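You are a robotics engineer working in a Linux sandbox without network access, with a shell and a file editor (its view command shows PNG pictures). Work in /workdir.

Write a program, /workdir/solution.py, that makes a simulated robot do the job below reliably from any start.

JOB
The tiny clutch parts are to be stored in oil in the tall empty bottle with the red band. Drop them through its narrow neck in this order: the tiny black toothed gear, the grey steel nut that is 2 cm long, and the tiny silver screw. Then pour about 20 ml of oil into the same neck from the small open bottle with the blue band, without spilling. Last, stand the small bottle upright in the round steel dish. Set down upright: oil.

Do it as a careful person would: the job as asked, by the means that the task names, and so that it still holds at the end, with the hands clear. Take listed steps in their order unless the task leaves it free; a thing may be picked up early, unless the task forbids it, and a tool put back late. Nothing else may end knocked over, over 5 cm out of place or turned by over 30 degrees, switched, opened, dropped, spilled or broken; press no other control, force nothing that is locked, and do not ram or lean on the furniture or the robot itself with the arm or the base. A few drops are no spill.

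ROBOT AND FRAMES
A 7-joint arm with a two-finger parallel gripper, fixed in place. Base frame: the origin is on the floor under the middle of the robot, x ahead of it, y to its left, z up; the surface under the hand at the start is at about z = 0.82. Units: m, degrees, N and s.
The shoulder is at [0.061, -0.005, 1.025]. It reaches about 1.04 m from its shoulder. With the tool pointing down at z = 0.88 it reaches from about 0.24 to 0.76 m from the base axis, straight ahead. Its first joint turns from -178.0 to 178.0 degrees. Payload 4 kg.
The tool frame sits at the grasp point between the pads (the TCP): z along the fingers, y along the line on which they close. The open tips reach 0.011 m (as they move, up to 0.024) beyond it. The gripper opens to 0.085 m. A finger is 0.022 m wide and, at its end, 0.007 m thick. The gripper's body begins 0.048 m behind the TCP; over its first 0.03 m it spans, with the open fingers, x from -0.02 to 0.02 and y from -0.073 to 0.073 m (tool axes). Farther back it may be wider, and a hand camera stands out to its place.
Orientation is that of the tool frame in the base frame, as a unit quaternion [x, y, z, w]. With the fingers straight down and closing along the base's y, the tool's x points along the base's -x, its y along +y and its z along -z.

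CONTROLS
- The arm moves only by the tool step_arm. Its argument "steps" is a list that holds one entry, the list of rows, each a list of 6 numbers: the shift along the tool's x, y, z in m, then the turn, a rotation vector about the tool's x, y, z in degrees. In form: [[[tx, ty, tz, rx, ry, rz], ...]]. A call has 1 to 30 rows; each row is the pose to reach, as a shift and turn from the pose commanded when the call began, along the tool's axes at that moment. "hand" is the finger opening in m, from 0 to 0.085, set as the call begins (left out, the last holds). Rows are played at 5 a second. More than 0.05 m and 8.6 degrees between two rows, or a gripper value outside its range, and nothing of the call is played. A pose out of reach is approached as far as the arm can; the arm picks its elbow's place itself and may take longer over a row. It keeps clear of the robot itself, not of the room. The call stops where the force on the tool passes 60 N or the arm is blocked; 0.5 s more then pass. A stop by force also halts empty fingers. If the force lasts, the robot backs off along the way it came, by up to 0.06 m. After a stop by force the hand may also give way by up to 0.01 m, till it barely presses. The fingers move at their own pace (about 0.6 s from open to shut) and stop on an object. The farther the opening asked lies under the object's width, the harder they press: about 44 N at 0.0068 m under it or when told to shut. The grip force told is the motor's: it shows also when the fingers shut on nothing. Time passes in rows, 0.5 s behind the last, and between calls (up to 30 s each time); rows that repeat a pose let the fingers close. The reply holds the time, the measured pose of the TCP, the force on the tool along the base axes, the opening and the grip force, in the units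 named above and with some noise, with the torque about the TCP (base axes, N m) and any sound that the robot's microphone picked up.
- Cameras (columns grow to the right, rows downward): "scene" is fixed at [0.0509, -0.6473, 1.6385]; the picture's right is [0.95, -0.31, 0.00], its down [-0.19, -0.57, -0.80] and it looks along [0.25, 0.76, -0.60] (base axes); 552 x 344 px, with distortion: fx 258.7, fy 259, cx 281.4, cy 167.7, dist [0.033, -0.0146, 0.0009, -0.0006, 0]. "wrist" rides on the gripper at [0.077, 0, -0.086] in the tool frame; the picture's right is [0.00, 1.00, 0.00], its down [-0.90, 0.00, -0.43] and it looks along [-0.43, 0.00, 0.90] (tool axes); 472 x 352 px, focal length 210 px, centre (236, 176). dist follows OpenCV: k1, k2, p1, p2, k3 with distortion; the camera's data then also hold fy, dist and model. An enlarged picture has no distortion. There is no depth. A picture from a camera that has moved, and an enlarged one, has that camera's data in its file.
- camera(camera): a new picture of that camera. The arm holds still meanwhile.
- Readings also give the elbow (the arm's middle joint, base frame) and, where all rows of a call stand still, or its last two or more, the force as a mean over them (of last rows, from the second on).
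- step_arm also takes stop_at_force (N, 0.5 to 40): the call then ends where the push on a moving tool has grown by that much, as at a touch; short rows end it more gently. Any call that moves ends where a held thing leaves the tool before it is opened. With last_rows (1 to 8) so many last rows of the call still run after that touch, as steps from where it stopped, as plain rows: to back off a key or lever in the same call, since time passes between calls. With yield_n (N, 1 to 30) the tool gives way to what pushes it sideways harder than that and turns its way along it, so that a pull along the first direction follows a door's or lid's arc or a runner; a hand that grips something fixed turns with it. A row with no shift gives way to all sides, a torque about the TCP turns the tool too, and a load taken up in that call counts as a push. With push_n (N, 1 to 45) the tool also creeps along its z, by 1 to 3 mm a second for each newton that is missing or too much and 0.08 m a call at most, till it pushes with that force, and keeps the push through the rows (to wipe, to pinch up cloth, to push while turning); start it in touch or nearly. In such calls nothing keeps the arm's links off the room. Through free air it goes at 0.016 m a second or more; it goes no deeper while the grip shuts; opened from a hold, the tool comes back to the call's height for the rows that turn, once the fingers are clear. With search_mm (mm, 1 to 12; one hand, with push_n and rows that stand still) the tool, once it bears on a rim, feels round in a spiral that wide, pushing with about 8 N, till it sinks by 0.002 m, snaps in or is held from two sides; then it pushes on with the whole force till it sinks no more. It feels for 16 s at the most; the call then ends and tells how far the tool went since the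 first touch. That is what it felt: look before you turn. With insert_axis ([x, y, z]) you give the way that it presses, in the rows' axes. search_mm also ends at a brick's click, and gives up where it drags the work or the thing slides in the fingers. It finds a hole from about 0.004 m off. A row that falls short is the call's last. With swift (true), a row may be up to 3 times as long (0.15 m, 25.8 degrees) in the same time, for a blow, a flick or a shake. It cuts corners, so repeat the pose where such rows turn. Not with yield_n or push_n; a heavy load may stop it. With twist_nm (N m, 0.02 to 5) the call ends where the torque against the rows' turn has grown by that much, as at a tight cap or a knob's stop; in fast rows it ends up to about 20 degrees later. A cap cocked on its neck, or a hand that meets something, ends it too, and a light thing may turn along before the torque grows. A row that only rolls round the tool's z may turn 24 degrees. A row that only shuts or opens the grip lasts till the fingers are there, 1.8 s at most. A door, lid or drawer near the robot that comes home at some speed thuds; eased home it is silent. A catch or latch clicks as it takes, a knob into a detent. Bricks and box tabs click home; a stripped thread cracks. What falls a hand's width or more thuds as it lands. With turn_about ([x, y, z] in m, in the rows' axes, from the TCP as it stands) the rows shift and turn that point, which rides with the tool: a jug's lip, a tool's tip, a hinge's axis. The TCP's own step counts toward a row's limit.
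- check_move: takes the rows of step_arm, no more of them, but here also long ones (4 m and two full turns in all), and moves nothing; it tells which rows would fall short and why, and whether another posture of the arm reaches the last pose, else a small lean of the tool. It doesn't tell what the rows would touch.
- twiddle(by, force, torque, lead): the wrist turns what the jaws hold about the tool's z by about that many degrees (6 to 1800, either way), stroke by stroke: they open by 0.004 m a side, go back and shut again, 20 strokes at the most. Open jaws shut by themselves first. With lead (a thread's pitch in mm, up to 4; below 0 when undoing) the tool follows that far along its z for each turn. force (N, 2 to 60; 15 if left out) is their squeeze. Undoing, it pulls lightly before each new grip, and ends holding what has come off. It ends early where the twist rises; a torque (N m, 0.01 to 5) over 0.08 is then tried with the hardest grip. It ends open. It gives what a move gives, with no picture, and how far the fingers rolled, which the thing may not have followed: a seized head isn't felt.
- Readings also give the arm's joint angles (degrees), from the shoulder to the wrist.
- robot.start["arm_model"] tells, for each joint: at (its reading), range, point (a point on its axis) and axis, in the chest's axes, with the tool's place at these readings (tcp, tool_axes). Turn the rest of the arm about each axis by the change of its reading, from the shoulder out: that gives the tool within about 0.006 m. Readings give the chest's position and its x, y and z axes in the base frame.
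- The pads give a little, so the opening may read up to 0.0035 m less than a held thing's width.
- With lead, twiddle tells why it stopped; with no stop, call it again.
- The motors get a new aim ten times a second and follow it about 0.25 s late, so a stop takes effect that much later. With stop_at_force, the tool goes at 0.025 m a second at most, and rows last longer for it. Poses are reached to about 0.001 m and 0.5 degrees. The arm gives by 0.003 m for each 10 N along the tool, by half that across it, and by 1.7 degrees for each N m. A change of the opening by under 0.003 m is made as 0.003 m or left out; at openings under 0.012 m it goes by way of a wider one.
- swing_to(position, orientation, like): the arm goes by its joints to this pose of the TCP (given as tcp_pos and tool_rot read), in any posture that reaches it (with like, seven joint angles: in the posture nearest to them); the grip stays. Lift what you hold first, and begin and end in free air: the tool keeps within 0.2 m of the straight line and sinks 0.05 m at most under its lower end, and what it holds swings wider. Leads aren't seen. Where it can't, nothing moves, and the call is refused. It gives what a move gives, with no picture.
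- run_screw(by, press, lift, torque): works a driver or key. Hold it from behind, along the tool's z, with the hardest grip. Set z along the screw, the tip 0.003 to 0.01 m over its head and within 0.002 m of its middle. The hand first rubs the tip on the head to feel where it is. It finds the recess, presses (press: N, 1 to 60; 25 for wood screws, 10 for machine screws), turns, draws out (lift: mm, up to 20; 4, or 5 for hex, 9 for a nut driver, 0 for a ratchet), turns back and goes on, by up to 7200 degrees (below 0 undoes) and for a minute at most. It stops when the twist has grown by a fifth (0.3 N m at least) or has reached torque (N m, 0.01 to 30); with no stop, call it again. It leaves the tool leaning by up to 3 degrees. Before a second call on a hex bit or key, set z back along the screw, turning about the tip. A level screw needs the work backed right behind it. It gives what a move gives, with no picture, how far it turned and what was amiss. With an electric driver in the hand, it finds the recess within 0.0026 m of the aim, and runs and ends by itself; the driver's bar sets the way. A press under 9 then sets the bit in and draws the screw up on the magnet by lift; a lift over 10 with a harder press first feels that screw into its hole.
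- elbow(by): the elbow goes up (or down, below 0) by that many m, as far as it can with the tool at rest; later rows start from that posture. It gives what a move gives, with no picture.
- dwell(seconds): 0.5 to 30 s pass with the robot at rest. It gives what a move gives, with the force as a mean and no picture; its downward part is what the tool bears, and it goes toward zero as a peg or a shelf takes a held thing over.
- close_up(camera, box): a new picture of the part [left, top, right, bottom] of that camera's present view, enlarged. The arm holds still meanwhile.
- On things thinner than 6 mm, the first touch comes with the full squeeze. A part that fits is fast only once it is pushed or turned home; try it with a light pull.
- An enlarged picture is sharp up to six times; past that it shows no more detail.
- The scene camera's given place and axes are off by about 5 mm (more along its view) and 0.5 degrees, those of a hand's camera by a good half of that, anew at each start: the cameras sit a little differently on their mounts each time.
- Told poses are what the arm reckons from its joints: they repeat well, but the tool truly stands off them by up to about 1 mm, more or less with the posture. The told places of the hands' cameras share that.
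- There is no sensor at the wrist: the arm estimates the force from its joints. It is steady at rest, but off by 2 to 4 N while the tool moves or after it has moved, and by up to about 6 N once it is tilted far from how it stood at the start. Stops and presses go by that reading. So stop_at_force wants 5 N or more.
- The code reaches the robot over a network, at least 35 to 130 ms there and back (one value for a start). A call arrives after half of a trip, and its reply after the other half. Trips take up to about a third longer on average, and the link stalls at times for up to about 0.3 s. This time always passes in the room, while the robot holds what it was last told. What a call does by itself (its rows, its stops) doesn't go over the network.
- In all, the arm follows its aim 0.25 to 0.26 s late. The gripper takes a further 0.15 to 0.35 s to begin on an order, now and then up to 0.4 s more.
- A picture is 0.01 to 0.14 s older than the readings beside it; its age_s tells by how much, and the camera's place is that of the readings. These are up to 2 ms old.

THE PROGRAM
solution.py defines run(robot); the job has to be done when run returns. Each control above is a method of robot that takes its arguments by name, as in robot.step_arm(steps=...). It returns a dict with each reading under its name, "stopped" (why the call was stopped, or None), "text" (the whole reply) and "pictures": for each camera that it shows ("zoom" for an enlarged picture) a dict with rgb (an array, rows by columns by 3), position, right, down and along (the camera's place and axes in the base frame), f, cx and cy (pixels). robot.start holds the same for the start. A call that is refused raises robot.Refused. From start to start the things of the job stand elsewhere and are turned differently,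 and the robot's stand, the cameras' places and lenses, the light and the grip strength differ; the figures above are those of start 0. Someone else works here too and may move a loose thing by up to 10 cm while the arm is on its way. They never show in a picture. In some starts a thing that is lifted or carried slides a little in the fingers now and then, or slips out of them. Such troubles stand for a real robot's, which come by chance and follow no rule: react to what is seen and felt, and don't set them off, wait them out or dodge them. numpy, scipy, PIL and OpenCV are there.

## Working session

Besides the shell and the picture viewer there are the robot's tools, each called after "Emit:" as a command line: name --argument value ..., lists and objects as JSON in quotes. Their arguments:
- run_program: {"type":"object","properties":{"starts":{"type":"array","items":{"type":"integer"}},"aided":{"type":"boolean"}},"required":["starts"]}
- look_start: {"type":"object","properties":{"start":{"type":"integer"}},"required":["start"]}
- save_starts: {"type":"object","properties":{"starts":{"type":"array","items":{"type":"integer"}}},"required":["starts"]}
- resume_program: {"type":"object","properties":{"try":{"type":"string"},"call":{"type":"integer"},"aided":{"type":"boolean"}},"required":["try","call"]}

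Start 0 reads:
clock: 0.0
tcp_pos: [0.4219, 0.182, 1.1991]
tool_rot: [0.0, 1.0, 0.0, -0.001]
wrist_force: [0.0, 0.0, 0.0]
ft_torque: [0.0, 0.0, 0.0]
width: 0.0853
finger_force: 0.0
joint angles: [10.2, 15.4, -24.5, 61.7, 6.5, 104.1, 147.7]
elbow: [0.1692, 0.0129, 1.4308]
chest position: [-0.0002, 0.0, 1.0247]
chest axes: [[1.0, -0.0002, 0.0], [0.0002, 1.0, 0.0], [0.0, 0.0, 1.0]]
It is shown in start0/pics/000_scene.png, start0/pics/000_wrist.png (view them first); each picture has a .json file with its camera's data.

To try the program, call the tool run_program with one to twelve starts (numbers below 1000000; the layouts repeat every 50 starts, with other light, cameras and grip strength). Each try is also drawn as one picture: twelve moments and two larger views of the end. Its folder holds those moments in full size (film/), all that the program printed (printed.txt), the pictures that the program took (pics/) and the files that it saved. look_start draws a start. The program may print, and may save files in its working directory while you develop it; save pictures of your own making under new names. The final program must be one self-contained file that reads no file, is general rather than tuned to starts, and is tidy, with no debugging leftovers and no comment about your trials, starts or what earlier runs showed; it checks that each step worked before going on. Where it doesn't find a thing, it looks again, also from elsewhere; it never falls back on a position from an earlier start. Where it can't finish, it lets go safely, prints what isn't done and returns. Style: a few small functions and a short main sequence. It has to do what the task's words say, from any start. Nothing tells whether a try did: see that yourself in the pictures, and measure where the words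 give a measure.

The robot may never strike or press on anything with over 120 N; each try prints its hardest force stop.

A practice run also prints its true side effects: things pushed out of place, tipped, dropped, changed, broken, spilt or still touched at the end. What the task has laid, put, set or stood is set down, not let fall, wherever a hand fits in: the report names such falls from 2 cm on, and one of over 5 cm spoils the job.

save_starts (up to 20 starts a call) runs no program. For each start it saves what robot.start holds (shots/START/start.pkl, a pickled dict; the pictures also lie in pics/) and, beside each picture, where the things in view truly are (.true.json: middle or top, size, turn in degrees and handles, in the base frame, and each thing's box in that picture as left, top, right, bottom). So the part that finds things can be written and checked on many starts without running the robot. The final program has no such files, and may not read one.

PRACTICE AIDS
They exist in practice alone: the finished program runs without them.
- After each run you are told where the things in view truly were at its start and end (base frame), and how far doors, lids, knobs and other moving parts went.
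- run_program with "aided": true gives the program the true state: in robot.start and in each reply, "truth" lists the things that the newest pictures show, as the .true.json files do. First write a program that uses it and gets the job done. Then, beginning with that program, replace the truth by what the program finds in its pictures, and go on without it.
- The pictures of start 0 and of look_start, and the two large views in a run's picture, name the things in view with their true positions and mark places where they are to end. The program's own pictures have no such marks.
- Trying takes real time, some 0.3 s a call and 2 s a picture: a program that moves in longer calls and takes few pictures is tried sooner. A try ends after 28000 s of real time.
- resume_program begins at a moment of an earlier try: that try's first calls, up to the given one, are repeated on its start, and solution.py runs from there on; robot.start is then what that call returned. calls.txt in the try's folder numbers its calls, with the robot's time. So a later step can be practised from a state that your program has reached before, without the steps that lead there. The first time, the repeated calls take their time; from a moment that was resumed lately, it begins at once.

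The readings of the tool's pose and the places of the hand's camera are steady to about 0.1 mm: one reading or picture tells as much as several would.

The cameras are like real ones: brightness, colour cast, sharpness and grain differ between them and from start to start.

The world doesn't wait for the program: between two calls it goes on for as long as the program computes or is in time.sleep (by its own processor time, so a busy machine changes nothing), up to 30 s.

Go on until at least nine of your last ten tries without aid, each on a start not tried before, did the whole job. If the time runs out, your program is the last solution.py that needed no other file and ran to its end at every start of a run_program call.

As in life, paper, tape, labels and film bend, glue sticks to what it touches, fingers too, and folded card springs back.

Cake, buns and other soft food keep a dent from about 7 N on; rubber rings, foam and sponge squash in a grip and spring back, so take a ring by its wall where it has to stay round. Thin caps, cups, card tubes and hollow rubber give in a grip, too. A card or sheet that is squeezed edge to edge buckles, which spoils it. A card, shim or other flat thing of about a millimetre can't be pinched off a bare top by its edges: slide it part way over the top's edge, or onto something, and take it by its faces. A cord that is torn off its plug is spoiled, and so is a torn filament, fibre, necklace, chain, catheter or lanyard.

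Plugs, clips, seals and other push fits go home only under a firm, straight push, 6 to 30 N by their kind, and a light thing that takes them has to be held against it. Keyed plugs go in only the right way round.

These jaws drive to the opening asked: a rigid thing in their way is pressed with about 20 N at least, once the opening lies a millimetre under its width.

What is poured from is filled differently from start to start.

```bash
cd /workdir; ls -laR . | head -50; cat start0/pics/*.json; nproc; free -g; python3 -c "import cv2, scipy, numpy; print(cv2.__version__, scipy.__version__, numpy.__version__)"; pip list 2>/dev/null
```

```text
.:
total 16
drwxr-xr-x  4 agent agent 4096 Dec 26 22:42 .
drwxr-xr-x 22 root  root  4096 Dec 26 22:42 ..
drwxr-xr-x  2 agent agent 4096 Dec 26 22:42 pics
drwxr-xr-x  3 agent agent 4096 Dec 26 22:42 start0

./pics:
total 8
drwxr-xr-x 2 agent agent 4096 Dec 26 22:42 .
drwxr-xr-x 4 agent agent 4096 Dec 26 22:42 ..

./start0:
total 12
drwxr-xr-x 3 agent agent 4096 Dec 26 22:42 .
drwxr-xr-x 4 agent agent 4096 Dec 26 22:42 ..
drwxr-xr-x 2 agent agent 4096 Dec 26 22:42 pics

./start0/pics:
total 536
drwxr-xr-x 2 agent agent   4096 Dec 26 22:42 .
drwxr-xr-x 3 agent agent   4096 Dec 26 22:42 ..
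-rw-r--r-- 1 agent agent    276 Jan  1  1970 000_scene.json
-rw-r--r-- 1 agent agent 252093 Jan  1  1970 000_scene.png
-rw-r--r-- 1 agent agent    196 Jan  1  1970 000_wrist.json
-rw-r--r-- 1 agent agent 278007 Jan  1  1970 000_wrist.png
{"position": [0.0509, -0.6473, 1.6385], "right": [0.9504, -0.311, 0.0], "down": [-0.1858, -0.5679, -0.8018], "along": [0.2494, 0.7621, -0.5976], "f": 258.7, "cx": 281.4, "cy": 167.7, "fy": 259.0, "dist": [0.033, -0.0146, 0.0009, -0.0006, 0], "model": "radial", "age_s": 0.027}{"position": [0.3467, 0.1819, 1.2857], "right": [-0.0002, 1.0, 0.0013], "down": [0.9034, -0.0004, 0.4287], "along": [0.4287, 0.0013, -0.9034], "f": 209.5, "cx": 236.0, "cy": 176.0, "age_s": 0.029}2
               total        used        free      shared  buff/cache   available
Mem:               3           0           3           0           0           3
Swap:              0           0           0
4.12.0 1.16.1 2.3.5
```

View /workdir/start0/pics/000_scene.png

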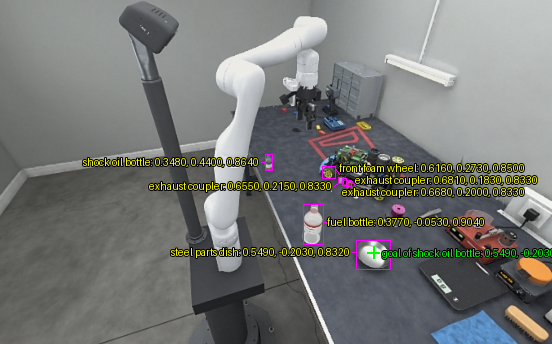

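View /workdir/start0/pics/000_wrist.png

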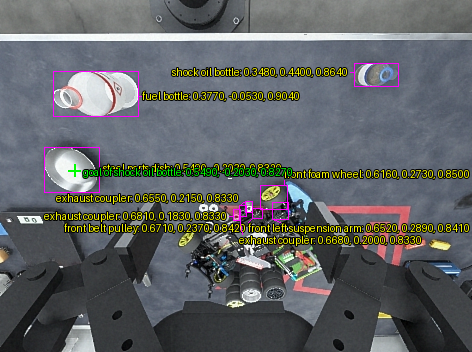

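Emit:
save_starts --starts '[0,1,2,3,4,5,6,7,8,9,10,11,12,13,14,15,16,17,18,19]'

```text
shots/0: start.pkl, pics/000_scene.true.json, pics/000_wrist.true.json
shots/1: start.pkl, pics/000_scene.true.json, pics/000_wrist.true.json
shots/2: start.pkl, pics/000_scene.true.json, pics/000_wrist.true.json
shots/3: start.pkl, pics/000_scene.true.json, pics/000_wrist.true.json
shots/4: start.pkl, pics/000_scene.true.json, pics/000_wrist.true.json
shots/5: start.pkl, pics/000_scene.true.json, pics/000_wrist.true.json
shots/6: start.pkl, pics/000_scene.true.json, pics/000_wrist.true.json
shots/7: start.pkl, pics/000_scene.true.json, pics/000_wrist.true.json
shots/8: start.pkl, pics/000_scene.true.json, pics/000_wrist.true.json
shots/9: start.pkl, pics/000_scene.true.json, pics/000_wrist.true.json
shots/10: start.pkl, pics/000_scene.true.json, pics/000_wrist.true.json
shots/11: start.pkl, pics/000_scene.true.json, pics/000_wrist.true.json
shots/12: start.pkl, pics/000_scene.true.json, pics/000_wrist.true.json
shots/13: start.pkl, pics/000_scene.true.json, pics/000_wrist.true.json
shots/14: start.pkl, pics/000_scene.true.json, pics/000_wrist.true.json
shots/15: start.pkl, pics/000_scene.true.json, pics/000_wrist.true.json
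shots/16: start.pkl, pics/000_scene.true.json, pics/000_wrist.true.json
shots/17: start.pkl, pics/000_scene.true.json, pics/000_wrist.true.json
shots/18: start.pkl, pics/000_scene.true.json, pics/000_wrist.true.json
shots/19: start.pkl, pics/000_scene.true.json, pics/000_wrist.true.json
```

```bash
cd /workdir; ls -R shots/0; cat shots/0/pics/*.true.json; python3 -c "
import pickle
d=pickle.load(open('shots/0/start.pkl','rb'))
for k,v in d.items():
    if k=='pictures':
        for c,p in v.items(): print(c,{a:(b if a!='rgb' else b.shape) for a,b in p.items()})
    else: print(k,v)
"
```

```text
shots/0:
pics
start.pkl

shots/0/pics:
000_scene.json
000_scene.png
000_scene.true.json
000_wrist.json
000_wrist.png
000_wrist.true.json
{"time_s": 0.0, "things": [{"name": "fuel bottle", "centre": [0.377, -0.053, 0.904], "size": [0.068, 0.068, 0.168], "yaw": -76.0, "tilt": 0, "foot_top_z": [0.82, 0.988], "box": [303, 204, 323, 244]}, {"name": "shock oil bottle", "centre": [0.348, 0.44, 0.864], "size": [0.038, 0.038, 0.088], "yaw": 131.0, "tilt": 0, "foot_top_z": [0.82, 0.908], "box": [265, 154, 272, 170]}, {"name": "steel parts dish", "centre": [0.549, -0.203, 0.832], "size": [0.116, 0.113, 0.025], "yaw": -93.0, "tilt": 0, "foot_top_z": [0.82, 0.845], "box": [356, 240, 390, 269]}, {"name": "front foam wheel", "centre": [0.616, 0.273, 0.85], "size": [0.061, 0.061, 0.026], "yaw": -57.0, "tilt": 90, "foot_top_z": [0.819, 0.881], "box": [322, 166, 335, 178]}, {"name": "exhaust coupler", "centre": [0.655, 0.215, 0.833], "size": [0.018, 0.018, 0.027], "yaw": -90.0, "tilt": 0, "foot_top_z": [0.82, 0.847], "box": [338, 177, 343, 183]}, {"name": "front left suspension arm", "centre": [0.652, 0.289, 0.841], "moves": "turns", "axis": [-0.55, 0.84, 0.0], "pivot": [0.664, 0.304, 0.831], "now":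 -0.0, "shut_open": [0.0, 4.0]}, {"name": "front belt pulley", "centre": [0.671, 0.237, 0.842], "moves": "turns", "axis": [0.84, 0.55, 0.0], "pivot": [0.671, 0.237, 0.842], "now": 1.4, "shut_open": [0.0, 360.0]}, {"name": "exhaust coupler", "centre": [0.668, 0.2, 0.833], "size": [0.018, 0.018, 0.027], "yaw": -90.0, "tilt": 0, "foot_top_z": [0.82, 0.847], "box": [342, 178, 346, 185]}, {"name": "exhaust coupler", "centre": [0.681, 0.183, 0.833], "size": [0.018, 0.018, 0.027], "yaw": -90.0, "tilt": 0, "foot_top_z": [0.82, 0.847], "box": [346, 180, 351, 186]}]}{"time_s": 0.0, "things": [{"name": "fuel bottle", "centre": [0.377, -0.053, 0.904], "size": [0.068, 0.068, 0.168], "yaw": -76.0, "tilt": 0, "foot_top_z": [0.82, 0.988], "box": [53, 71, 138, 116]}, {"name": "shock oil bottle", "centre": [0.348, 0.44, 0.864], "size": [0.038, 0.038, 0.088], "yaw": 131.0, "tilt": 0, "foot_top_z": [0.82, 0.908], "box": [354, 63, 398, 86]}, {"name": "steel parts dish", "centre": [0.549, -0.203, 0.832], "size": [0.116, 0.113, 0.025], "yaw": -93.0, "tilt": 0, "foot_top_z": [0.82, 0.845], "box": [44, 147, 99, 192]}, {"name": "front foam wheel", "centre": [0.616, 0.273, 0.85], "size": [0.061, 0.061, 0.026], "yaw": -57.0, "tilt": 90, "foot_top_z": [0.819, 0.881], "box": [260, 185, 287, 209]}, {"name": "exhaust coupler", "centre": [0.655, 0.215, 0.833], "size": [0.018, 0.018, 0.027], "yaw": -90.0, "tilt": 0, "foot_top_z": [0.82, 0.847], "box": [245, 201, 252, 212]}, {"name": "front left suspension arm", "centre": [0.652, 0.289, 0.841], "moves": "turns", "axis": [-0.55, 0.84, 0.0], "pivot": [0.664, 0.304, 0.831], "now": -0.0, "shut_open": [0.0, 4.0], "box": [272, 202, 288, 219]}, {"name": "front belt pulley", "centre": [0.671, 0.237, 0.842], "moves": "turns", "axis": [0.84, 0.55, 0.0], "pivot": [0.671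, 0.237, 0.842], "now": 1.4, "shut_open": [0.0, 360.0], "box": [252, 208, 262, 218]}, {"name": "exhaust coupler", "centre": [0.668, 0.2, 0.833], "size": [0.018, 0.018, 0.027], "yaw": -90.0, "tilt": 0, "foot_top_z": [0.82, 0.847], "box": [239, 205, 246, 216]}, {"name": "exhaust coupler", "centre": [0.681, 0.183, 0.833], "size": [0.018, 0.018, 0.027], "yaw": -90.0, "tilt": 0, "foot_top_z": [0.82, 0.847], "box": [233, 209, 240, 220]}]}stopped None
text clock: 0.0
tcp_pos: [0.4219, 0.182, 1.1991]
tool_rot: [0.0, 1.0, 0.0, -0.001]
wrist_force: [0.0, 0.0, 0.0]
ft_torque: [0.0, 0.0, 0.0]
width: 0.0853
finger_force: 0.0
joint angles: [10.2, 15.4, -24.5, 61.7, 6.5, 104.1, 147.7]
elbow: [0.1692, 0.0129, 1.4308]
chest position: [-0.0002, 0.0, 1.0247]
chest axes: [[1.0, -0.0002, 0.0], [0.0002, 1.0, 0.0], [0.0, 0.0, 1.0]]
clock 0.0
tcp_pos [0.4219, 0.182, 1.1991]
tool_rot [0.0, 1.0, 0.0, -0.001]
wrist_force [0.0, 0.0, 0.0]
ft_torque [0.0, 0.0, 0.0]
width 0.0853
finger_force 0.0
joint angles [10.2, 15.4, -24.5, 61.7, 6.5, 104.1, 147.7]
elbow [0.1692, 0.0129, 1.4308]
chest position [-0.0002, 0.0, 1.0247]
chest axes [[1.0, -0.0002, 0.0], [0.0002, 1.0, 0.0], [0.0, 0.0, 1.0]]
scene {'position': array([ 0.0509, -0.6473,  1.6385]), 'right': array([ 0.9504, -0.311 ,  0.    ]), 'down': array([-0.1858, -0.5679, -0.8018]), 'along': array([ 0.2494,  0.7621, -0.5976]), 'f': 258.7, 'cx': 281.4, 'cy': 167.7, 'fy': 259.0, 'dist': array([ 0.033 , -0.0146,  0.0009, -0.0006,  0.    ]), 'model': 'radial', 'age_s': 0.027, 'rgb': (344, 552, 3)}
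wrist {'position': array([0.3467, 0.1819, 1.2857]), 'right': array([-2.0e-04,  1.0e+00,  1.3e-03]), 'down': array([ 9.034e-01, -4.000e-04,  4.287e-01]), 'along': array([ 0.4287,  0.0013, -0.9034]), 'f': 209.5, 'cx': 236.0, 'cy': 176.0, 'age_s': 0.029, 'rgb': (352, 472, 3)}
arm_model {'at': [10.16, 15.4, -24.54, 61.74, 6.47, 104.15, 147.72], 'range': [[-175.0, 175.0], [-126.0, 126.0], [-175.0, 175.0], [2.0, 145.0], [-175.0, 175.0], [-117.0, 117.0], [-175.0, 175.0]], 'point': [[0.06, 0.0, -0.1284], [0.0609, -0.0053, 0.0], [0.1171, -0.0017, 0.2028], [0.1685, 0.0134, 0.4064], [0.3358, 0.1267, 0.4578], [0.4226, 0.1818, 0.4837], [0.4223, 0.182, 0.3162]], 'axis': [[0.0, 0.0, 1.0], [-0.1763, 0.9843, 0.0], [-0.2614, -0.0468, -0.9641], [-0.5546, 0.8248, 0.1103], [-0.8196, -0.5185, -0.2437], [-0.5349, 0.8449, 0.0011], [0.0012, -0.0005, 1.0]], 'slides': [False, False, False, False, False, False, False], 'tcp': [0.4221, 0.1821, 0.1742], 'tool_axes': [[-1.0, -0.001, 0.0012], [-0.001, 1.0, 0.0005], [-0.0012, 0.0005, -1.0]]}
```

Emit:
save_starts --starts '[20,21,22,23,24,25,26,27,28,29]'

```text
shots/20: start.pkl, pics/000_scene.true.json, pics/000_wrist.true.json
shots/21: start.pkl, pics/000_scene.true.json, pics/000_wrist.true.json
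shots/22: start.pkl, pics/000_scene.true.json, pics/000_wrist.true.json
shots/23: start.pkl, pics/000_scene.true.json, pics/000_wrist.true.json
shots/24: start.pkl, pics/000_scene.true.json, pics/000_wrist.true.json
shots/25: start.pkl, pics/000_scene.true.json, pics/000_wrist.true.json
shots/26: start.pkl, pics/000_scene.true.json, pics/000_wrist.true.json
shots/27: start.pkl, pics/000_scene.true.json, pics/000_wrist.true.json
shots/28: start.pkl, pics/000_scene.true.json, pics/000_wrist.true.json
shots/29: start.pkl, pics/000_scene.true.json, pics/000_wrist.true.json
```

```bash
cd /workdir; cat > lsthings.py <<'E'
import json,pickle
for s in range(30):
    d=pickle.load(open(f'shots/{s}/start.pkl','rb'))
    th={}
    for c in ('scene','wrist'):
        for t in json.load(open(f'shots/{s}/pics/000_{c}.true.json'))['things']:
            th[t['name']]=t
    print(s,d['tcp_pos'],d['tool_rot'],d['chest position'],d['pictures']['scene']['position'],d['pictures']['wrist']['f'])
    for n,t in th.items():
        if any(k in n for k in('bottle','dish','nut','screw','gear','clutch','pinion')): print('    ',n,t['centre'],t.get('size'),t.get('yaw'),t.get('foot_top_z'))
E
python3 lsthings.py
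python3 -c "
import pickle,numpy as np,cv2
for cam in ('scene','wrist'):
  for k in range(2):
    ims=[pickle.load(open(f'shots/{s}/start.pkl','rb'))['pictures'][cam]['rgb'] for s in range(k*9,k*9+9)]
    cv2.imwrite(f'm_{cam}{k}.png',np.vstack([np.hstack(ims[i*3:i*3+3]) for i in range(3)])[...,::-1])
"
```

```text
0 [0.4219, 0.182, 1.1991] [0.0, 1.0, 0.0, -0.001] [-0.0002, 0.0, 1.0247] [ 0.0509 -0.6473  1.6385] 209.5
     fuel bottle [0.377, -0.053, 0.904] [0.068, 0.068, 0.168] -76.0 [0.82, 0.988]
     shock oil bottle [0.348, 0.44, 0.864] [0.038, 0.038, 0.088] 131.0 [0.82, 0.908]
     steel parts dish [0.549, -0.203, 0.832] [0.116, 0.113, 0.025] -93.0 [0.82, 0.845]
1 [0.4209, 0.1865, 1.1991] [0.0, 1.0, 0.001, 0.0] [0.0, -0.0001, 1.0249] [ 0.4021 -0.4984  1.6381] 209.5
     fuel bottle [0.443, 0.119, 0.904] [0.068, 0.068, 0.168] -106.0 [0.82, 0.988]
     shock oil bottle [0.557, 0.176, 0.864] [0.038, 0.038, 0.088] -123.0 [0.82, 0.908]
     steel parts dish [0.594, -0.172, 0.832] [0.116, 0.113, 0.025] -23.0 [0.82, 0.845]
2 [0.3765, -0.0101, 1.1989] [-0.001, 1.0, -0.002, 0.0] [-0.0001, -0.0, 1.0248] [ 0.3994 -0.4986  1.6373] 209.5
     fuel bottle [0.506, -0.175, 0.904] [0.068, 0.068, 0.168] 87.0 [0.82, 0.988]
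     shock oil bottle [0.515, 0.304, 0.864] [0.038, 0.038, 0.088] 9.0 [0.82, 0.908]
     steel parts dish [0.577, -0.294, 0.832] [0.116, 0.113, 0.025] -14.0 [0.82, 0.845]
3 [0.2352, 0.2939, 1.2234] [0.0, 1.0, 0.0, 0.0] [0.0001, 0.0001, 1.0247] [ 0.3988 -0.6478  1.6379] 209.5
     fuel bottle [0.473, 0.177, 0.904] [0.068, 0.068, 0.168] -148.0 [0.82, 0.988]
     shock oil bottle [0.385, 0.199, 0.864] [0.038, 0.038, 0.088] -162.0 [0.82, 0.908]
     steel parts dish [0.612, -0.254, 0.832] [0.116, 0.113, 0.025] 69.0 [0.82, 0.845]
4 [0.3412, -0.1576, 1.2273] [0.0, 1.0, 0.001, 0.0] [0.0002, -0.0, 1.025] [ 0.3992 -0.498   1.6359] 209.5
     fuel bottle [0.379, 0.013, 0.904] [0.068, 0.068, 0.168] 22.0 [0.82, 0.988]
     shock oil bottle [0.455, 0.346, 0.864] [0.038, 0.038, 0.088] 51.0 [0.82, 0.908]
     steel parts dish [0.601, -0.233, 0.832] [0.116, 0.113, 0.025] -113.0 [0.82, 0.845]
5 [0.32, 0.1988, 1.1993] [0.001, 1.0, 0.001, 0.0] [0.0, 0.0002, 1.0249] [ 0.4002 -0.6472  1.4784] 209.5
     fuel bottle [0.385, -0.138, 0.904] [0.068, 0.068, 0.168] -173.0 [0.82, 0.988]
     shock oil bottle [0.439, 0.208, 0.864] [0.038, 0.038, 0.088] -44.0 [0.82, 0.908]
     steel parts dish [0.56, -0.159, 0.832] [0.116, 0.113, 0.025] -2.0 [0.82, 0.845]
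6 [0.3511, -0.1351, 1.2394] [0.001, 1.0, 0.0, 0.0] [-0.0, 0.0001, 1.0247] [ 0.0525 -0.4996  1.478 ] 209.5
     fuel bottle [0.447, 0.177, 0.904] [0.068, 0.068, 0.168] 81.0 [0.82, 0.988]
     shock oil bottle [0.41, 0.099, 0.864] [0.038, 0.038, 0.088] 120.0 [0.82, 0.908]
     steel parts dish [0.516, -0.362, 0.832] [0.116, 0.113, 0.025] 13.0 [0.82, 0.845]
7 [0.3709, 0.0675, 1.241] [-0.001, 1.0, 0.0, 0.002] [0.0001, -0.0, 1.0248] [ 0.2224 -0.6481  1.4787] 209.5
     fuel bottle [0.379, -0.131, 0.904] [0.068, 0.068, 0.168] 176.0 [0.82, 0.988]
     shock oil bottle [0.466, -0.111, 0.864] [0.038, 0.038, 0.088] 80.0 [0.82, 0.908]
     steel parts dish [0.547, -0.218, 0.832] [0.116, 0.113, 0.025] 107.0 [0.82, 0.845]
8 [0.3287, -0.1839, 1.1996] [0.0, 1.0, 0.0, 0.001] [-0.0002, 0.0, 1.0246] [0.3994 0.6472 1.4785] 209.5
     fuel bottle [0.492, 0.046, 0.904] [0.068, 0.068, 0.168] -160.0 [0.82, 0.988]
     shock oil bottle [0.446, 0.306, 0.864] [0.038, 0.038, 0.088] 90.0 [0.82, 0.908]
     steel parts dish [0.541, -0.399, 0.832] [0.116, 0.113, 0.025] -62.0 [0.82, 0.845]
9 [0.3625, 0.2591, 1.1992] [-0.001, 1.0, 0.001, 0.0] [-0.0001, 0.0, 1.0246] [ 0.3996 -0.6475  1.478 ] 209.5
     fuel bottle [0.362, -0.001, 0.904] [0.068, 0.068, 0.168] 35.0 [0.82, 0.988]
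     shock oil bottle [0.49, 0.172, 0.864] [0.038, 0.038, 0.088] -4.0 [0.82, 0.908]
     steel parts dish [0.548, -0.445, 0.832] [0.116, 0.113, 0.025] -15.0 [0.82, 0.845]
10 [0.3764, 0.0073, 1.1991] [0.001, 1.0, 0.0, 0.001] [0.0001, 0.0, 1.0248] [ 0.2218 -0.4978  1.4783] 209.5
     fuel bottle [0.401, -0.172, 0.904] [0.068, 0.068, 0.168] 14.0 [0.82, 0.988]
     shock oil bottle [0.344, 0.355, 0.864] [0.038, 0.038, 0.088] -71.0 [0.82, 0.908]
     steel parts dish [0.58, -0.18, 0.832] [0.116, 0.113, 0.025] -90.0 [0.82, 0.845]
11 [0.368, 0.0775, 1.199] [0.001, 1.0, 0.001, 0.001] [-0.0001, -0.0, 1.0249] [ 0.3989 -0.4986  1.6374] 209.5
     fuel bottle [0.488, -0.168, 0.904] [0.068, 0.068, 0.168] 96.0 [0.82, 0.988]
     shock oil bottle [0.403, 0.164, 0.864] [0.038, 0.038, 0.088] 30.0 [0.82, 0.908]
     steel parts dish [0.519, -0.348, 0.832] [0.116, 0.113, 0.025] -153.0 [0.82, 0.845]
12 [0.3243, -0.191, 1.1993] [-0.001, 1.0, -0.001, 0.0] [0.0, 0.0, 1.0249] [0.4001 0.6476 1.6379] 209.5
     fuel bottle [0.352, 0.08, 0.904] [0.068, 0.068, 0.168] -107.0 [0.82, 0.988]
     shock oil bottle [0.412, 0.254, 0.864] [0.038, 0.038, 0.088] 12.0 [0.82, 0.908]
     steel parts dish [0.569, -0.237, 0.832] [0.116, 0.113, 0.025] 176.0 [0.82, 0.845]
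13 [0.3635, -0.0967, 1.2373] [0.0, 1.0, 0.0, 0.0] [0.0001, -0.0001, 1.0249] [0.4003 0.6471 1.4786] 209.5
     fuel bottle [0.418, -0.019, 0.904] [0.068, 0.068, 0.168] 91.0 [0.82, 0.988]
     shock oil bottle [0.521, 0.064, 0.864] [0.038, 0.038, 0.088] 102.0 [0.82, 0.908]
     steel parts dish [0.591, -0.271, 0.832] [0.116, 0.113, 0.025] -46.0 [0.82, 0.845]
14 [0.3638, -0.095, 1.199] [0.0, 1.0, 0.0, 0.0] [0.0001, 0.0002, 1.0247] [ 0.2215 -0.648   1.4781] 209.5
     fuel bottle [0.298, -0.006, 0.904] [0.068, 0.068, 0.168] 25.0 [0.82, 0.988]
     shock oil bottle [0.465, 0.199, 0.864] [0.038, 0.038, 0.088] -163.0 [0.82, 0.908]
     steel parts dish [0.503, -0.384, 0.832] [0.116, 0.113, 0.025] 71.0 [0.82, 0.845]
15 [0.375, 0.0319, 1.199] [0.0, 1.0, 0.0, 0.0] [0.0, -0.0002, 1.0247] [ 0.3999 -0.4979  1.6377] 209.5
     fuel bottle [0.422, 0.015, 0.904] [0.068, 0.068, 0.168] 68.0 [0.82, 0.988]
     shock oil bottle [0.312, 0.025, 0.864] [0.038, 0.038, 0.088] 154.0 [0.82, 0.908]
     steel parts dish [0.56, -0.209, 0.832] [0.116, 0.113, 0.025] -24.0 [0.82, 0.845]
16 [0.3697, 0.0723, 1.2257] [0.001, 1.0, 0.001, 0.001] [0.0, -0.0001, 1.0247] [ 0.4017 -0.6479  1.4782] 209.5
     fuel bottle [0.374, 0.027, 0.904] [0.068, 0.068, 0.168] 27.0 [0.82, 0.988]
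     shock oil bottle [0.434, 0.261, 0.864] [0.038, 0.038, 0.088] 89.0 [0.82, 0.908]
     steel parts dish [0.55, -0.272, 0.832] [0.116, 0.113, 0.025] 55.0 [0.82, 0.845]
17 [0.3733, 0.0515, 1.1992] [0.002, 1.0, 0.002, 0.001] [0.0, -0.0001, 1.0247] [ 0.0517 -0.6474  1.4788] 209.5
     fuel bottle [0.499, -0.183, 0.904] [0.068, 0.068, 0.168] 166.0 [0.82, 0.988]
     shock oil bottle [0.423, 0.351, 0.864] [0.038, 0.038, 0.088] -16.0 [0.82, 0.908]
     steel parts dish [0.568, -0.371, 0.832] [0.116, 0.113, 0.025] 113.0 [0.82, 0.845]
18 [0.3751, 0.266, 1.1997] [0.0, 1.0, 0.001, 0.001] [-0.0001, 0.0, 1.025] [ 0.0516 -0.6479  1.4781] 209.5
     fuel bottle [0.436, -0.22, 0.904] [0.068, 0.068, 0.168] 96.0 [0.82, 0.988]
     shock oil bottle [0.446, 0.184, 0.864] [0.038, 0.038, 0.088] 118.0 [0.82, 0.908]
     steel parts dish [0.548, -0.158, 0.832] [0.116, 0.113, 0.025] -85.0 [0.82, 0.845]
19 [0.4232, 0.1813, 1.199] [0.001, 1.0, 0.0, 0.001] [-0.0001, 0.0, 1.0247] [ 0.0519 -0.648   1.6383] 209.5
     fuel bottle [0.325, -0.114, 0.904] [0.068, 0.068, 0.168] -145.0 [0.82, 0.988]
     shock oil bottle [0.445, 0.24, 0.864] [0.038, 0.038, 0.088] 162.0 [0.82, 0.908]
     steel parts dish [0.528, -0.27, 0.832] [0.116, 0.113, 0.025] -21.0 [0.82, 0.845]
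     clutch shoe [0.617, 0.046, 0.822] [0.023, 0.023, 0.005] -51.0 [0.82, 0.825]
20 [0.369, -0.0735, 1.2298] [0.0, 1.0, 0.001, 0.0] [0.0001, 0.0, 1.0248] [ 0.0519 -0.6477  1.4785] 209.5
     fuel bottle [0.409, 0.092, 0.904] [0.068, 0.068, 0.168] -46.0 [0.82, 0.988]
     shock oil bottle [0.571, 0.353, 0.864] [0.038, 0.038, 0.088] 66.0 [0.82, 0.908]
     steel parts dish [0.592, -0.29, 0.832] [0.116, 0.113, 0.025] 36.0 [0.82, 0.845]
21 [0.2677, -0.2644, 1.1989] [0.001, 1.0, 0.0, 0.0] [0.0, 0.0002, 1.0248] [0.4006 0.6472 1.4783] 209.5
     fuel bottle [0.436, -0.185, 0.904] [0.068, 0.068, 0.168] -72.0 [0.82, 0.988]
     shock oil bottle [0.436, 0.354, 0.864] [0.038, 0.038, 0.088] -64.0 [0.82, 0.908]
     steel parts dish [0.592, -0.298, 0.832] [0.116, 0.113, 0.025] 146.0 [0.82, 0.845]
22 [0.3655, -0.0874, 1.1993] [0.001, 1.0, 0.0, 0.001] [-0.0001, 0.0, 1.0246] [0.2184 0.6473 1.4789] 209.5
     fuel bottle [0.519, -0.031, 0.904] [0.068, 0.068, 0.168] -173.0 [0.82, 0.988]
     clutch nut [0.669, 0.104, 0.83] [0.011, 0.011, 0.02] -80.0 [0.82, 0.84]
     shock oil bottle [0.314, 0.006, 0.864] [0.038, 0.038, 0.088] 54.0 [0.82, 0.908]
     steel parts dish [0.564, -0.385, 0.832] [0.116, 0.113, 0.025] -48.0 [0.82, 0.845]
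23 [0.3902, 0.2426, 1.199] [0.0, 1.0, 0.0, 0.0] [-0.0001, -0.0001, 1.0247] [ 0.0529 -0.6482  1.4793] 209.5
     fuel bottle [0.317, 0.024, 0.904] [0.068, 0.068, 0.168] -16.0 [0.82, 0.988]
     shock oil bottle [0.516, 0.248, 0.864] [0.038, 0.038, 0.088] 165.0 [0.82, 0.908]
     steel parts dish [0.566, -0.208, 0.832] [0.116, 0.113, 0.025] -75.0 [0.82, 0.845]
24 [0.3263, -0.1867, 1.2329] [-0.001, 1.0, -0.001, 0.0] [-0.0001, 0.0002, 1.0249] [ 0.4002 -0.6474  1.4781] 209.5
     fuel bottle [0.375, -0.157, 0.904] [0.068, 0.068, 0.168] -39.0 [0.82, 0.988]
     shock oil bottle [0.523, 0.338, 0.864] [0.038, 0.038, 0.088] 70.0 [0.82, 0.908]
     steel parts dish [0.571, -0.363, 0.832] [0.116, 0.113, 0.025] 172.0 [0.82, 0.845]
25 [0.251, 0.2803, 1.1992] [0.0, 1.0, 0.0, 0.0] [0.0001, 0.0, 1.0249] [0.401  0.4992 1.6372] 209.5
     fuel bottle [0.473, 0.041, 0.904] [0.068, 0.068, 0.168] 155.0 [0.82, 0.988]
     shock oil bottle [0.426, 0.33, 0.864] [0.038, 0.038, 0.088] -151.0 [0.82, 0.908]
     steel parts dish [0.542, -0.159, 0.832] [0.116, 0.113, 0.025] 153.0 [0.82, 0.845]
26 [0.2582, 0.2733, 1.1986] [0.0, 1.0, 0.0, 0.0] [0.0, 0.0, 1.0246] [ 0.398  -0.6488  1.6379] 209.5
     fuel bottle [0.426, -0.04, 0.904] [0.068, 0.068, 0.168] 96.0 [0.82, 0.988]
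     shock oil bottle [0.259, 0.1, 0.864] [0.038, 0.038, 0.088] -99.0 [0.82, 0.908]
     steel parts dish [0.504, -0.242, 0.832] [0.116, 0.113, 0.025] -80.0 [0.82, 0.845]
27 [0.2809, -0.2499, 1.1992] [0.0, 1.0, 0.0, 0.0] [-0.0001, -0.0001, 1.0247] [0.3995 0.497  1.4786] 209.5
     fuel bottle [0.384, 0.063, 0.904] [0.068, 0.068, 0.168] 177.0 [0.82, 0.988]
     clutch nut [0.669, 0.054, 0.83] [0.011, 0.011, 0.02] -80.0 [0.82, 0.84]
     shock oil bottle [0.474, 0.09, 0.864] [0.038, 0.038, 0.088] 75.0 [0.82, 0.908]
     steel parts dish [0.576, -0.454, 0.832] [0.116, 0.113, 0.025] -129.0 [0.82, 0.845]
28 [0.2549, 0.2773, 1.232] [0.001, 1.0, 0.0, 0.0] [-0.0, 0.0001, 1.0249] [ 0.402  -0.4979  1.4786] 209.5
     fuel bottle [0.403, -0.119, 0.904] [0.068, 0.068, 0.168] 55.0 [0.82, 0.988]
     shock oil bottle [0.496, 0.15, 0.864] [0.038, 0.038, 0.088] -20.0 [0.82, 0.908]
     steel parts dish [0.547, -0.102, 0.832] [0.116, 0.113, 0.025] 26.0 [0.82, 0.845]
29 [0.3654, 0.0874, 1.1984] [0.001, 1.0, 0.0, -0.001] [-0.0, 0.0, 1.0248] [0.4005 0.4975 1.478 ] 209.5
     fuel bottle [0.377, 0.039, 0.904] [0.068, 0.068, 0.168] -151.0 [0.82, 0.988]
     shock oil bottle [0.4, 0.234, 0.864] [0.038, 0.038, 0.088] 163.0 [0.82, 0.908]
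     steel parts dish [0.549, -0.208, 0.832] [0.116, 0.113, 0.025] 102.0 [0.82, 0.845]
```

View /workdir/m_wrist0.png

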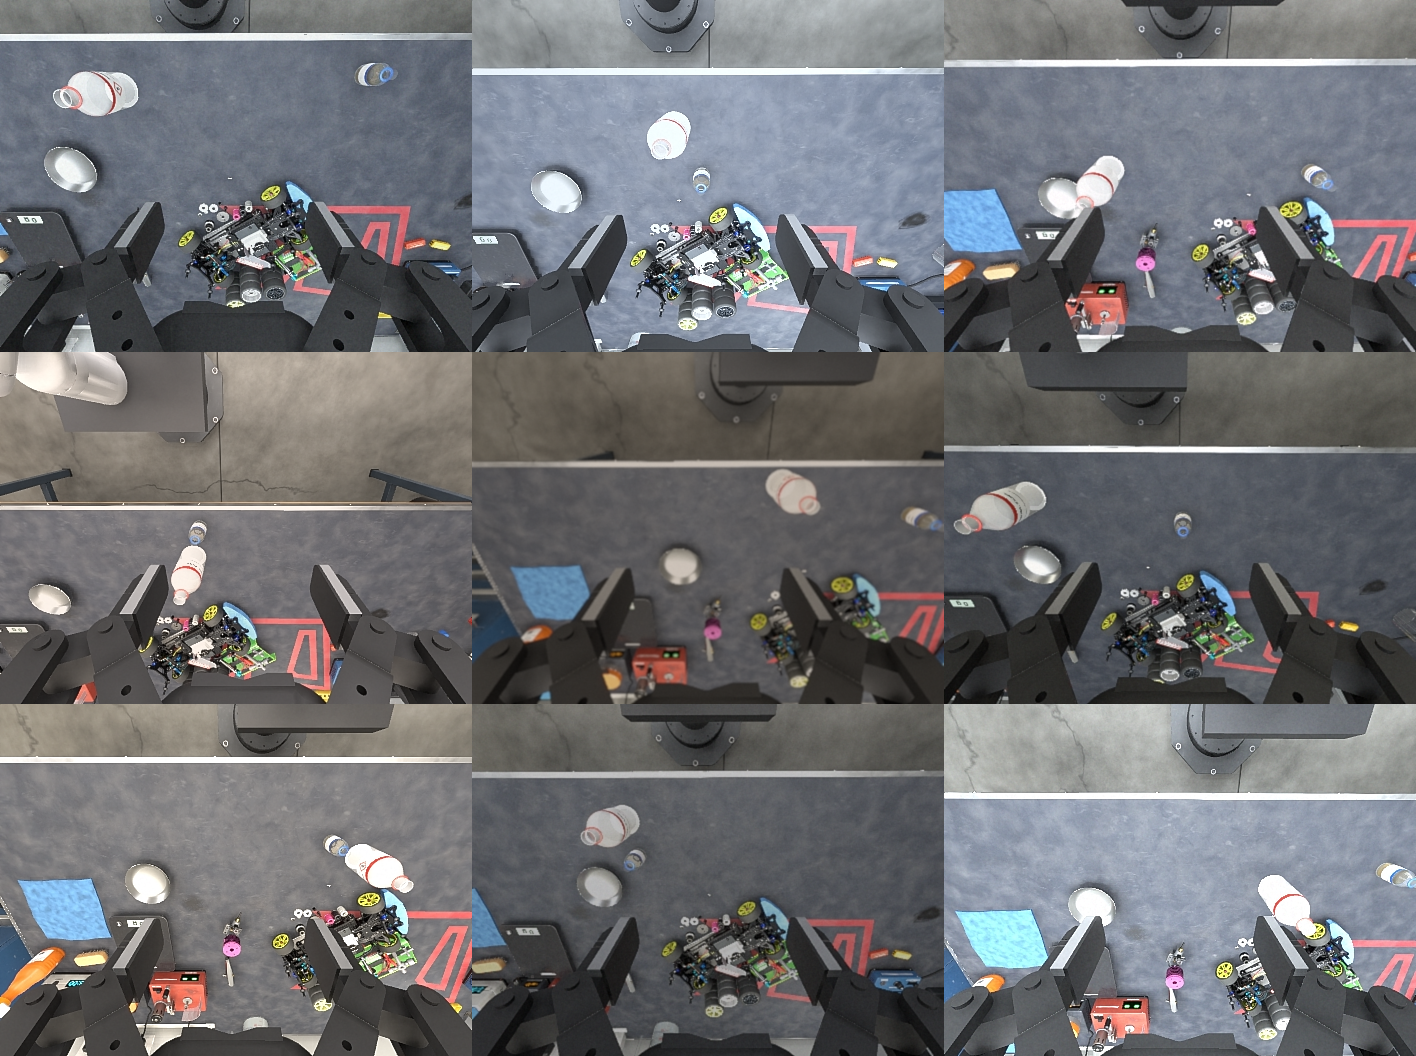

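View /workdir/m_scene0.png

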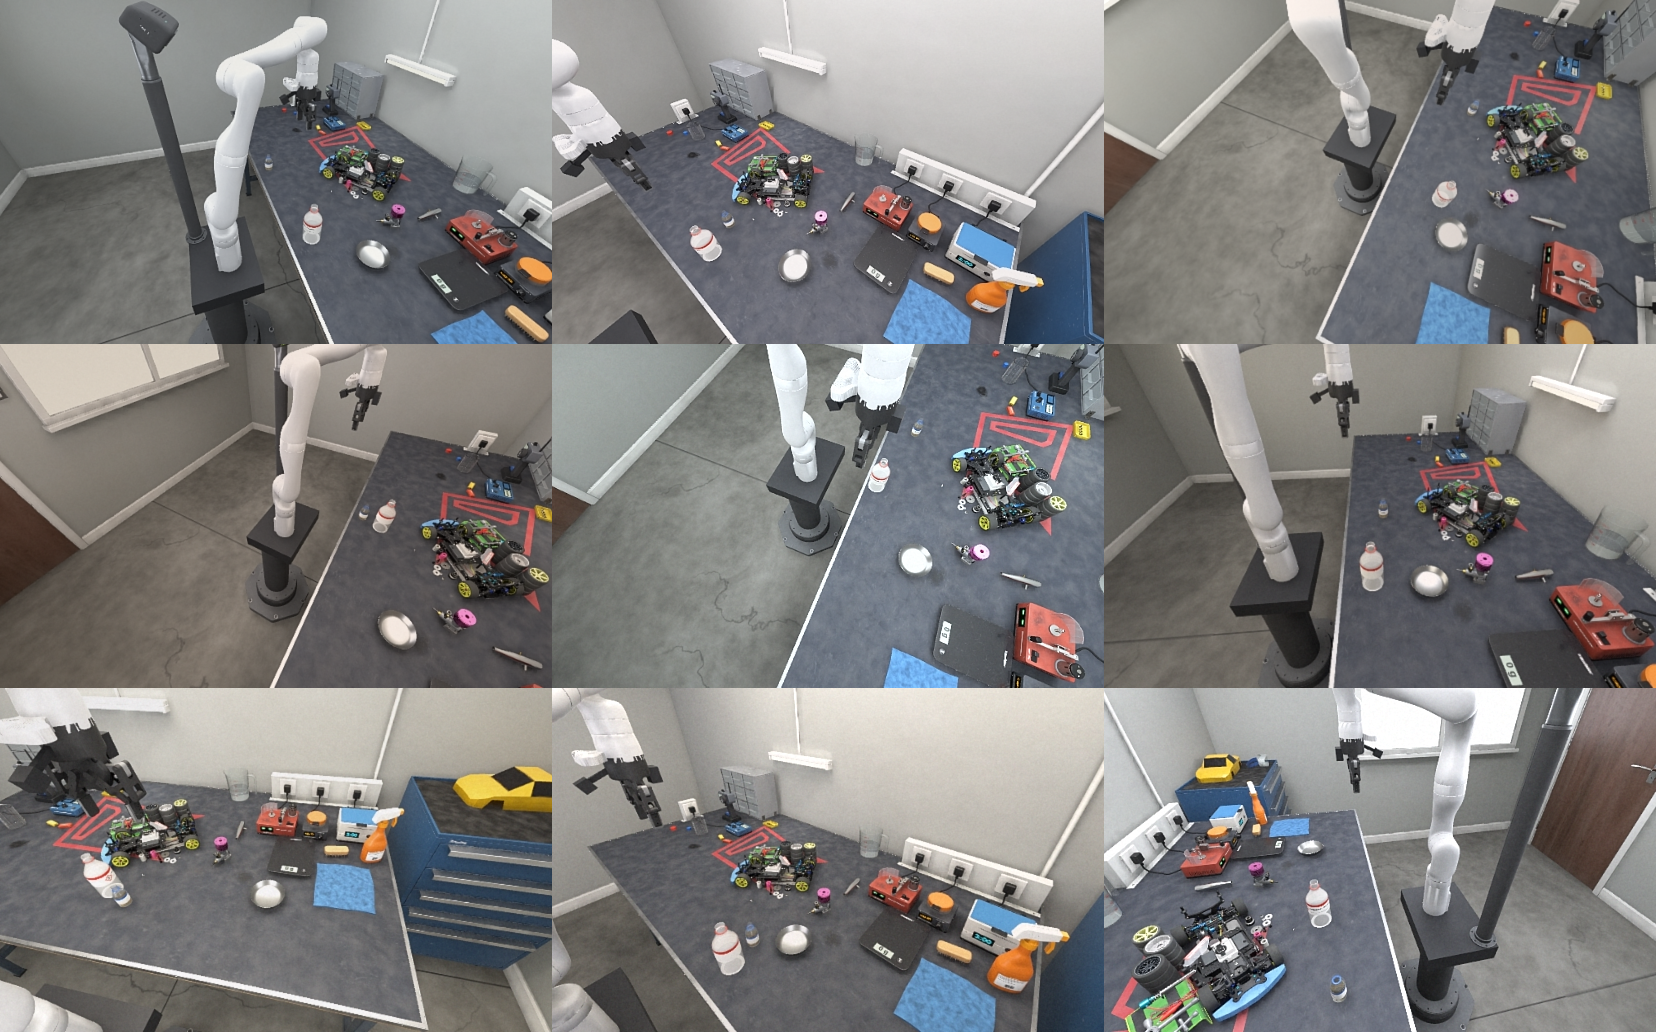

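```bash
cd /workdir; cat > lib0.py <<'E'
import numpy as np, cv2, pickle, json
from scipy.spatial.transform import Rotation as Rot
DOWN = Rot.from_quat([0,1,0,0])
def down(yaw=0, pitch=0):
    return Rot.from_euler('z',yaw,degrees=True)*Rot.from_euler('y',pitch,degrees=True)*DOWN
class Arm:
    def __init__(s, robot):
        s.r=robot; s.last=robot.start
        s.p=np.array(s.last['tcp_pos']); s.R=Rot.from_quat(s.last['tool_rot'])
    def go(s,p,R=None,step=0.04,turn=8,**kw):
        p=np.array(p,float); R=s.R if R is None else R
        while True:
            d=s.R.inv().apply(p-s.p); rv=(s.R.inv()*R).as_rotvec(degrees=True)
            n=max(1,int(np.ceil(max(np.linalg.norm(d)/step,np.linalg.norm(rv)/turn))))
            m=min(n,30)
            rows=[list(d*k/n)+list(rv*k/n) for k in range(1,m+1)]
            s.last=s.r.step_arm(steps=[rows],**kw)
            s.p=s.p+s.R.apply(d*m/n); s.R=s.R*Rot.from_rotvec(rv*m/n,degrees=True)
            if s.last['stopped']:
                print('stopped',s.last['text']); s.p=np.array(s.last['tcp_pos']); s.R=Rot.from_quat(s.last['tool_rot']); return s.last
            if m==n: return s.last
E
cat lib0.py > solution.py; cat >> solution.py <<'E'
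def run(robot):
    a=Arm(robot)
    print(robot.start.keys())
    r=a.go([0.62,0.15,1.05],down())
    print(r.keys(), r['text'], r.get('pictures',{}).keys())
    r=robot.camera(camera='wrist')
    print(r['text'])
    for t in r['truth']: print(t)
    r=robot.close_up(camera='wrist',box=[157,60,315,178])
    print(r['text']); print({k:(v if k!='rgb' else v.shape) for k,v in r['pictures']['zoom'].items()})
    r=a.go([0.64,0.15,0.93],down())
    r=robot.camera(camera='wrist')
    for t in r['truth']: print(t)
    r=robot.close_up(camera='wrist',box=[118,40,354,216])
    for t in r['truth']: print(t)
E
```

```text
(no output)
```

Emit:
run_program --starts '[0]' --aided true

```text
start 0: the program ran to its end; ended at 4 s after 6 calls; force stops 0; side effects: none; picture: runs/003_start0/film.png
truly, at the start (base frame, m): fuel bottle middle [0.377, -0.053, 0.904], turned -76.0 degrees; shock oil bottle middle [0.348, 0.44, 0.864], turned 131.0 degrees; steel parts dish middle [0.549, -0.203, 0.832], turned -93.0 degrees; front foam wheel middle [0.616, 0.273, 0.85], turned -57.0 degrees; exhaust coupler middle [0.655, 0.215, 0.833], turned -90.0 degrees; front left suspension arm middle [0.652, 0.289, 0.841], turned to -0.0 degrees (shut 0.0, open 4.0); front belt pulley middle [0.671, 0.237, 0.842], turned to 1.4 degrees (shut 0.0, open 360.0); exhaust coupler middle [0.668, 0.2, 0.833], turned -90.0 degrees; exhaust coupler middle [0.681, 0.183, 0.833], turned -90.0 degrees
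truly, at the end (base frame, m): pinion gear middle [0.654, 0.139, 0.824], turned -90.0 degrees; fuel bottle middle [0.377, -0.053, 0.904], turned -76.0 degrees; clutch nut middle [0.669, 0.154, 0.83], turned -80.0 degrees; clutch screw middle [0.58, 0.166, 0.822], turned -90.0 degrees; steel parts dish middle [0.549, -0.203, 0.832], turned -93.0 degrees; exhaust coupler middle [0.681, 0.183, 0.833], turned -90.0 degrees; exhaust coupler middle [0.668, 0.2, 0.833], turned -90.0 degrees; clutch shoe middle [0.669, 0.122, 0.822], turned -54.0 degrees; exhaust coupler middle [0.655, 0.215, 0.833], turned -90.0 degrees; flywheel middle [0.695, 0.146, 0.826], turned -54.0 degrees; battery box lid middle [0.718, 0.21, 0.86], turned -57.0 degrees; clutch shoe middle [0.667, 0.096, 0.822], turned -51.0 degrees; cup washer middle [0.683, 0.101, 0.821], turned -90.0 degrees; front belt pulley middle [0.671, 0.237, 0.842], turned to 1.4 degrees (shut 0.0, open 360.0); clutch bell middle [0.722, 0.108, 0.833], turned -90.0 degrees; thrust ring middle [0.692, 0.084, 0.821], turned -90.0 degrees
truly, parts that move: front left suspension arm turns from 0 (shut) to 4 (open) degrees: -0 at the start, -0 to -0 on the way, -0 at the end; front belt pulley turns from 0 (shut) to 360 (open) degrees: 1.4 at the start, 1.4 to 1.4 on the way, 1.4 at the end; tank lid turns from 0 (shut) to 85 (open) degrees: -0 at the start, -0 to -0 on the way, -0 at the end; rear belt pulley turns from 0 (shut) to 360 (open) degrees: 1.9 at the start, 1.9 to 1.9 on the way, 1.9 at the end; front left tie rod turns from -20 (shut) to 20 (open) degrees: 0 at the start, 0 to 0 on the way, 0 at the end; front left steering knuckle turns from -18 (shut) to 18 (open) degrees: -0 at the start, -0 to -0 on the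 way, -0 at the end
 1.4, 'shut_open': [0.0, 360.0]}
{'name': 'clutch bell', 'centre': [0.722, 0.108, 0.833], 'size': [0.028, 0.028, 0.025], 'yaw': -90.0, 'tilt': 0, 'foot_top_z': [0.82, 0.845]}
{'name': 'pinion gear', 'centre': [0.654, 0.139, 0.824], 'size': [0.009, 0.009, 0.009], 'yaw': -90.0, 'tilt': 0, 'foot_top_z': [0.82, 0.829]}
{'name': 'fuel bottle', 'centre': [0.377, -0.053, 0.904], 'size': [0.068, 0.068, 0.168], 'yaw': -76.0, 'tilt': 0, 'foot_top_z': [0.82, 0.988]}
{'name': 'clutch nut', 'centre': [0.669, 0.154, 0.83], 'size': [0.011, 0.011, 0.02], 'yaw': -80.0, 'tilt': 0, 'foot_top_z': [0.82, 0.84]}
{'name': 'clutch screw', 'centre': [0.58, 0.166, 0.822], 'size': [0.008, 0.006, 0.005], 'yaw': -90.0, 'tilt': 12, 'foot_top_z': [0.819, 0.825]}
{'name': 'shock oil bottle', 'centre': [0.348, 0.44, 0.864], 'size': [0.038, 0.038, 0.088], 'yaw': 131.0, 'tilt': 0, 'foot_top_z': [0.82, 0.908]}
{'name': 'steel parts dish', 'centre': [0.549, -0.203, 0.832], 'size': [0.116, 0.113, 0.025], 'yaw': -93.0, 'tilt': 0, 'foot_top_z': [0.82, 0.845]}
{'name': 'exhaust coupler', 'centre': [0.681, 0.183, 0.833], 'size': [0.018, 0.018, 0.027], 'yaw': -90.0, 'tilt': 0, 'foot_top_z': [0.82, 0.847]}
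{'name': 'exhaust coupler', 'centre': [0.668, 0.2, 0.833], 'size': [0.018, 0.018, 0.027], 'yaw': -90.0, 'tilt': 0, 'foot_top_z': [0.82, 0.847]}
{'name': 'clutch shoe', 'centre': [0.669, 0.122, 0.822], 'size': [0.023, 0.023, 0.005], 'yaw': -54.0, 'tilt': 0, 'foot_top_z': [0.82, 0.825]}
{'name': 'exhaust coupler', 'centre': [0.655, 0.215, 0.833], 'size': [0.018, 0.018, 0.027], 'yaw': -90.0, 'tilt': 0, 'foot_top_z': [0.82, 0.847]}
{'name': 'flywheel', 'centre': [0.695, 0.146, 0.826], 'size': [0.035, 0.034, 0.012], 'yaw': -54.0, 'tilt': 0, 'foot_top_z': [0.82, 0.832]}
{'name': 'battery box lid', 'centre': [0.718, 0.21, 0.86], 'size': [0.062, 0.028, 0.013], 'yaw': -57.0, 'tilt': 0, 'foot_top_z': [0.853, 0.866]}
{'name': 'clutch shoe', 'centre': [0.667, 0.096, 0.822], 'size': [0.023, 0.023, 0.005], 'yaw': -51.0, 'tilt': 0, 'foot_top_z': [0.82, 0.825]}
{'name': 'cup washer', 'centre': [0.683, 0.101, 0.821], 'size': [0.01, 0.01, 0.002], 'yaw': -90.0, 'tilt': 0, 'foot_top_z': [0.82, 0.822]}
{'name': 'front belt pulley', 'centre': [0.671, 0.237, 0.842], 'moves': 'turns', 'axis': [0.84, 0.55, 0.0], 'pivot': [0.671, 0.237, 0.842], 'now': 1.4, 'shut_open': [0.0, 360.0]}
{'name': 'clutch bell', 'centre': [0.722, 0.108, 0.833], 'size': [0.028, 0.028, 0.025], 'yaw': -90.0, 'tilt': 0, 'foot_top_z': [0.82, 0.845]}
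```

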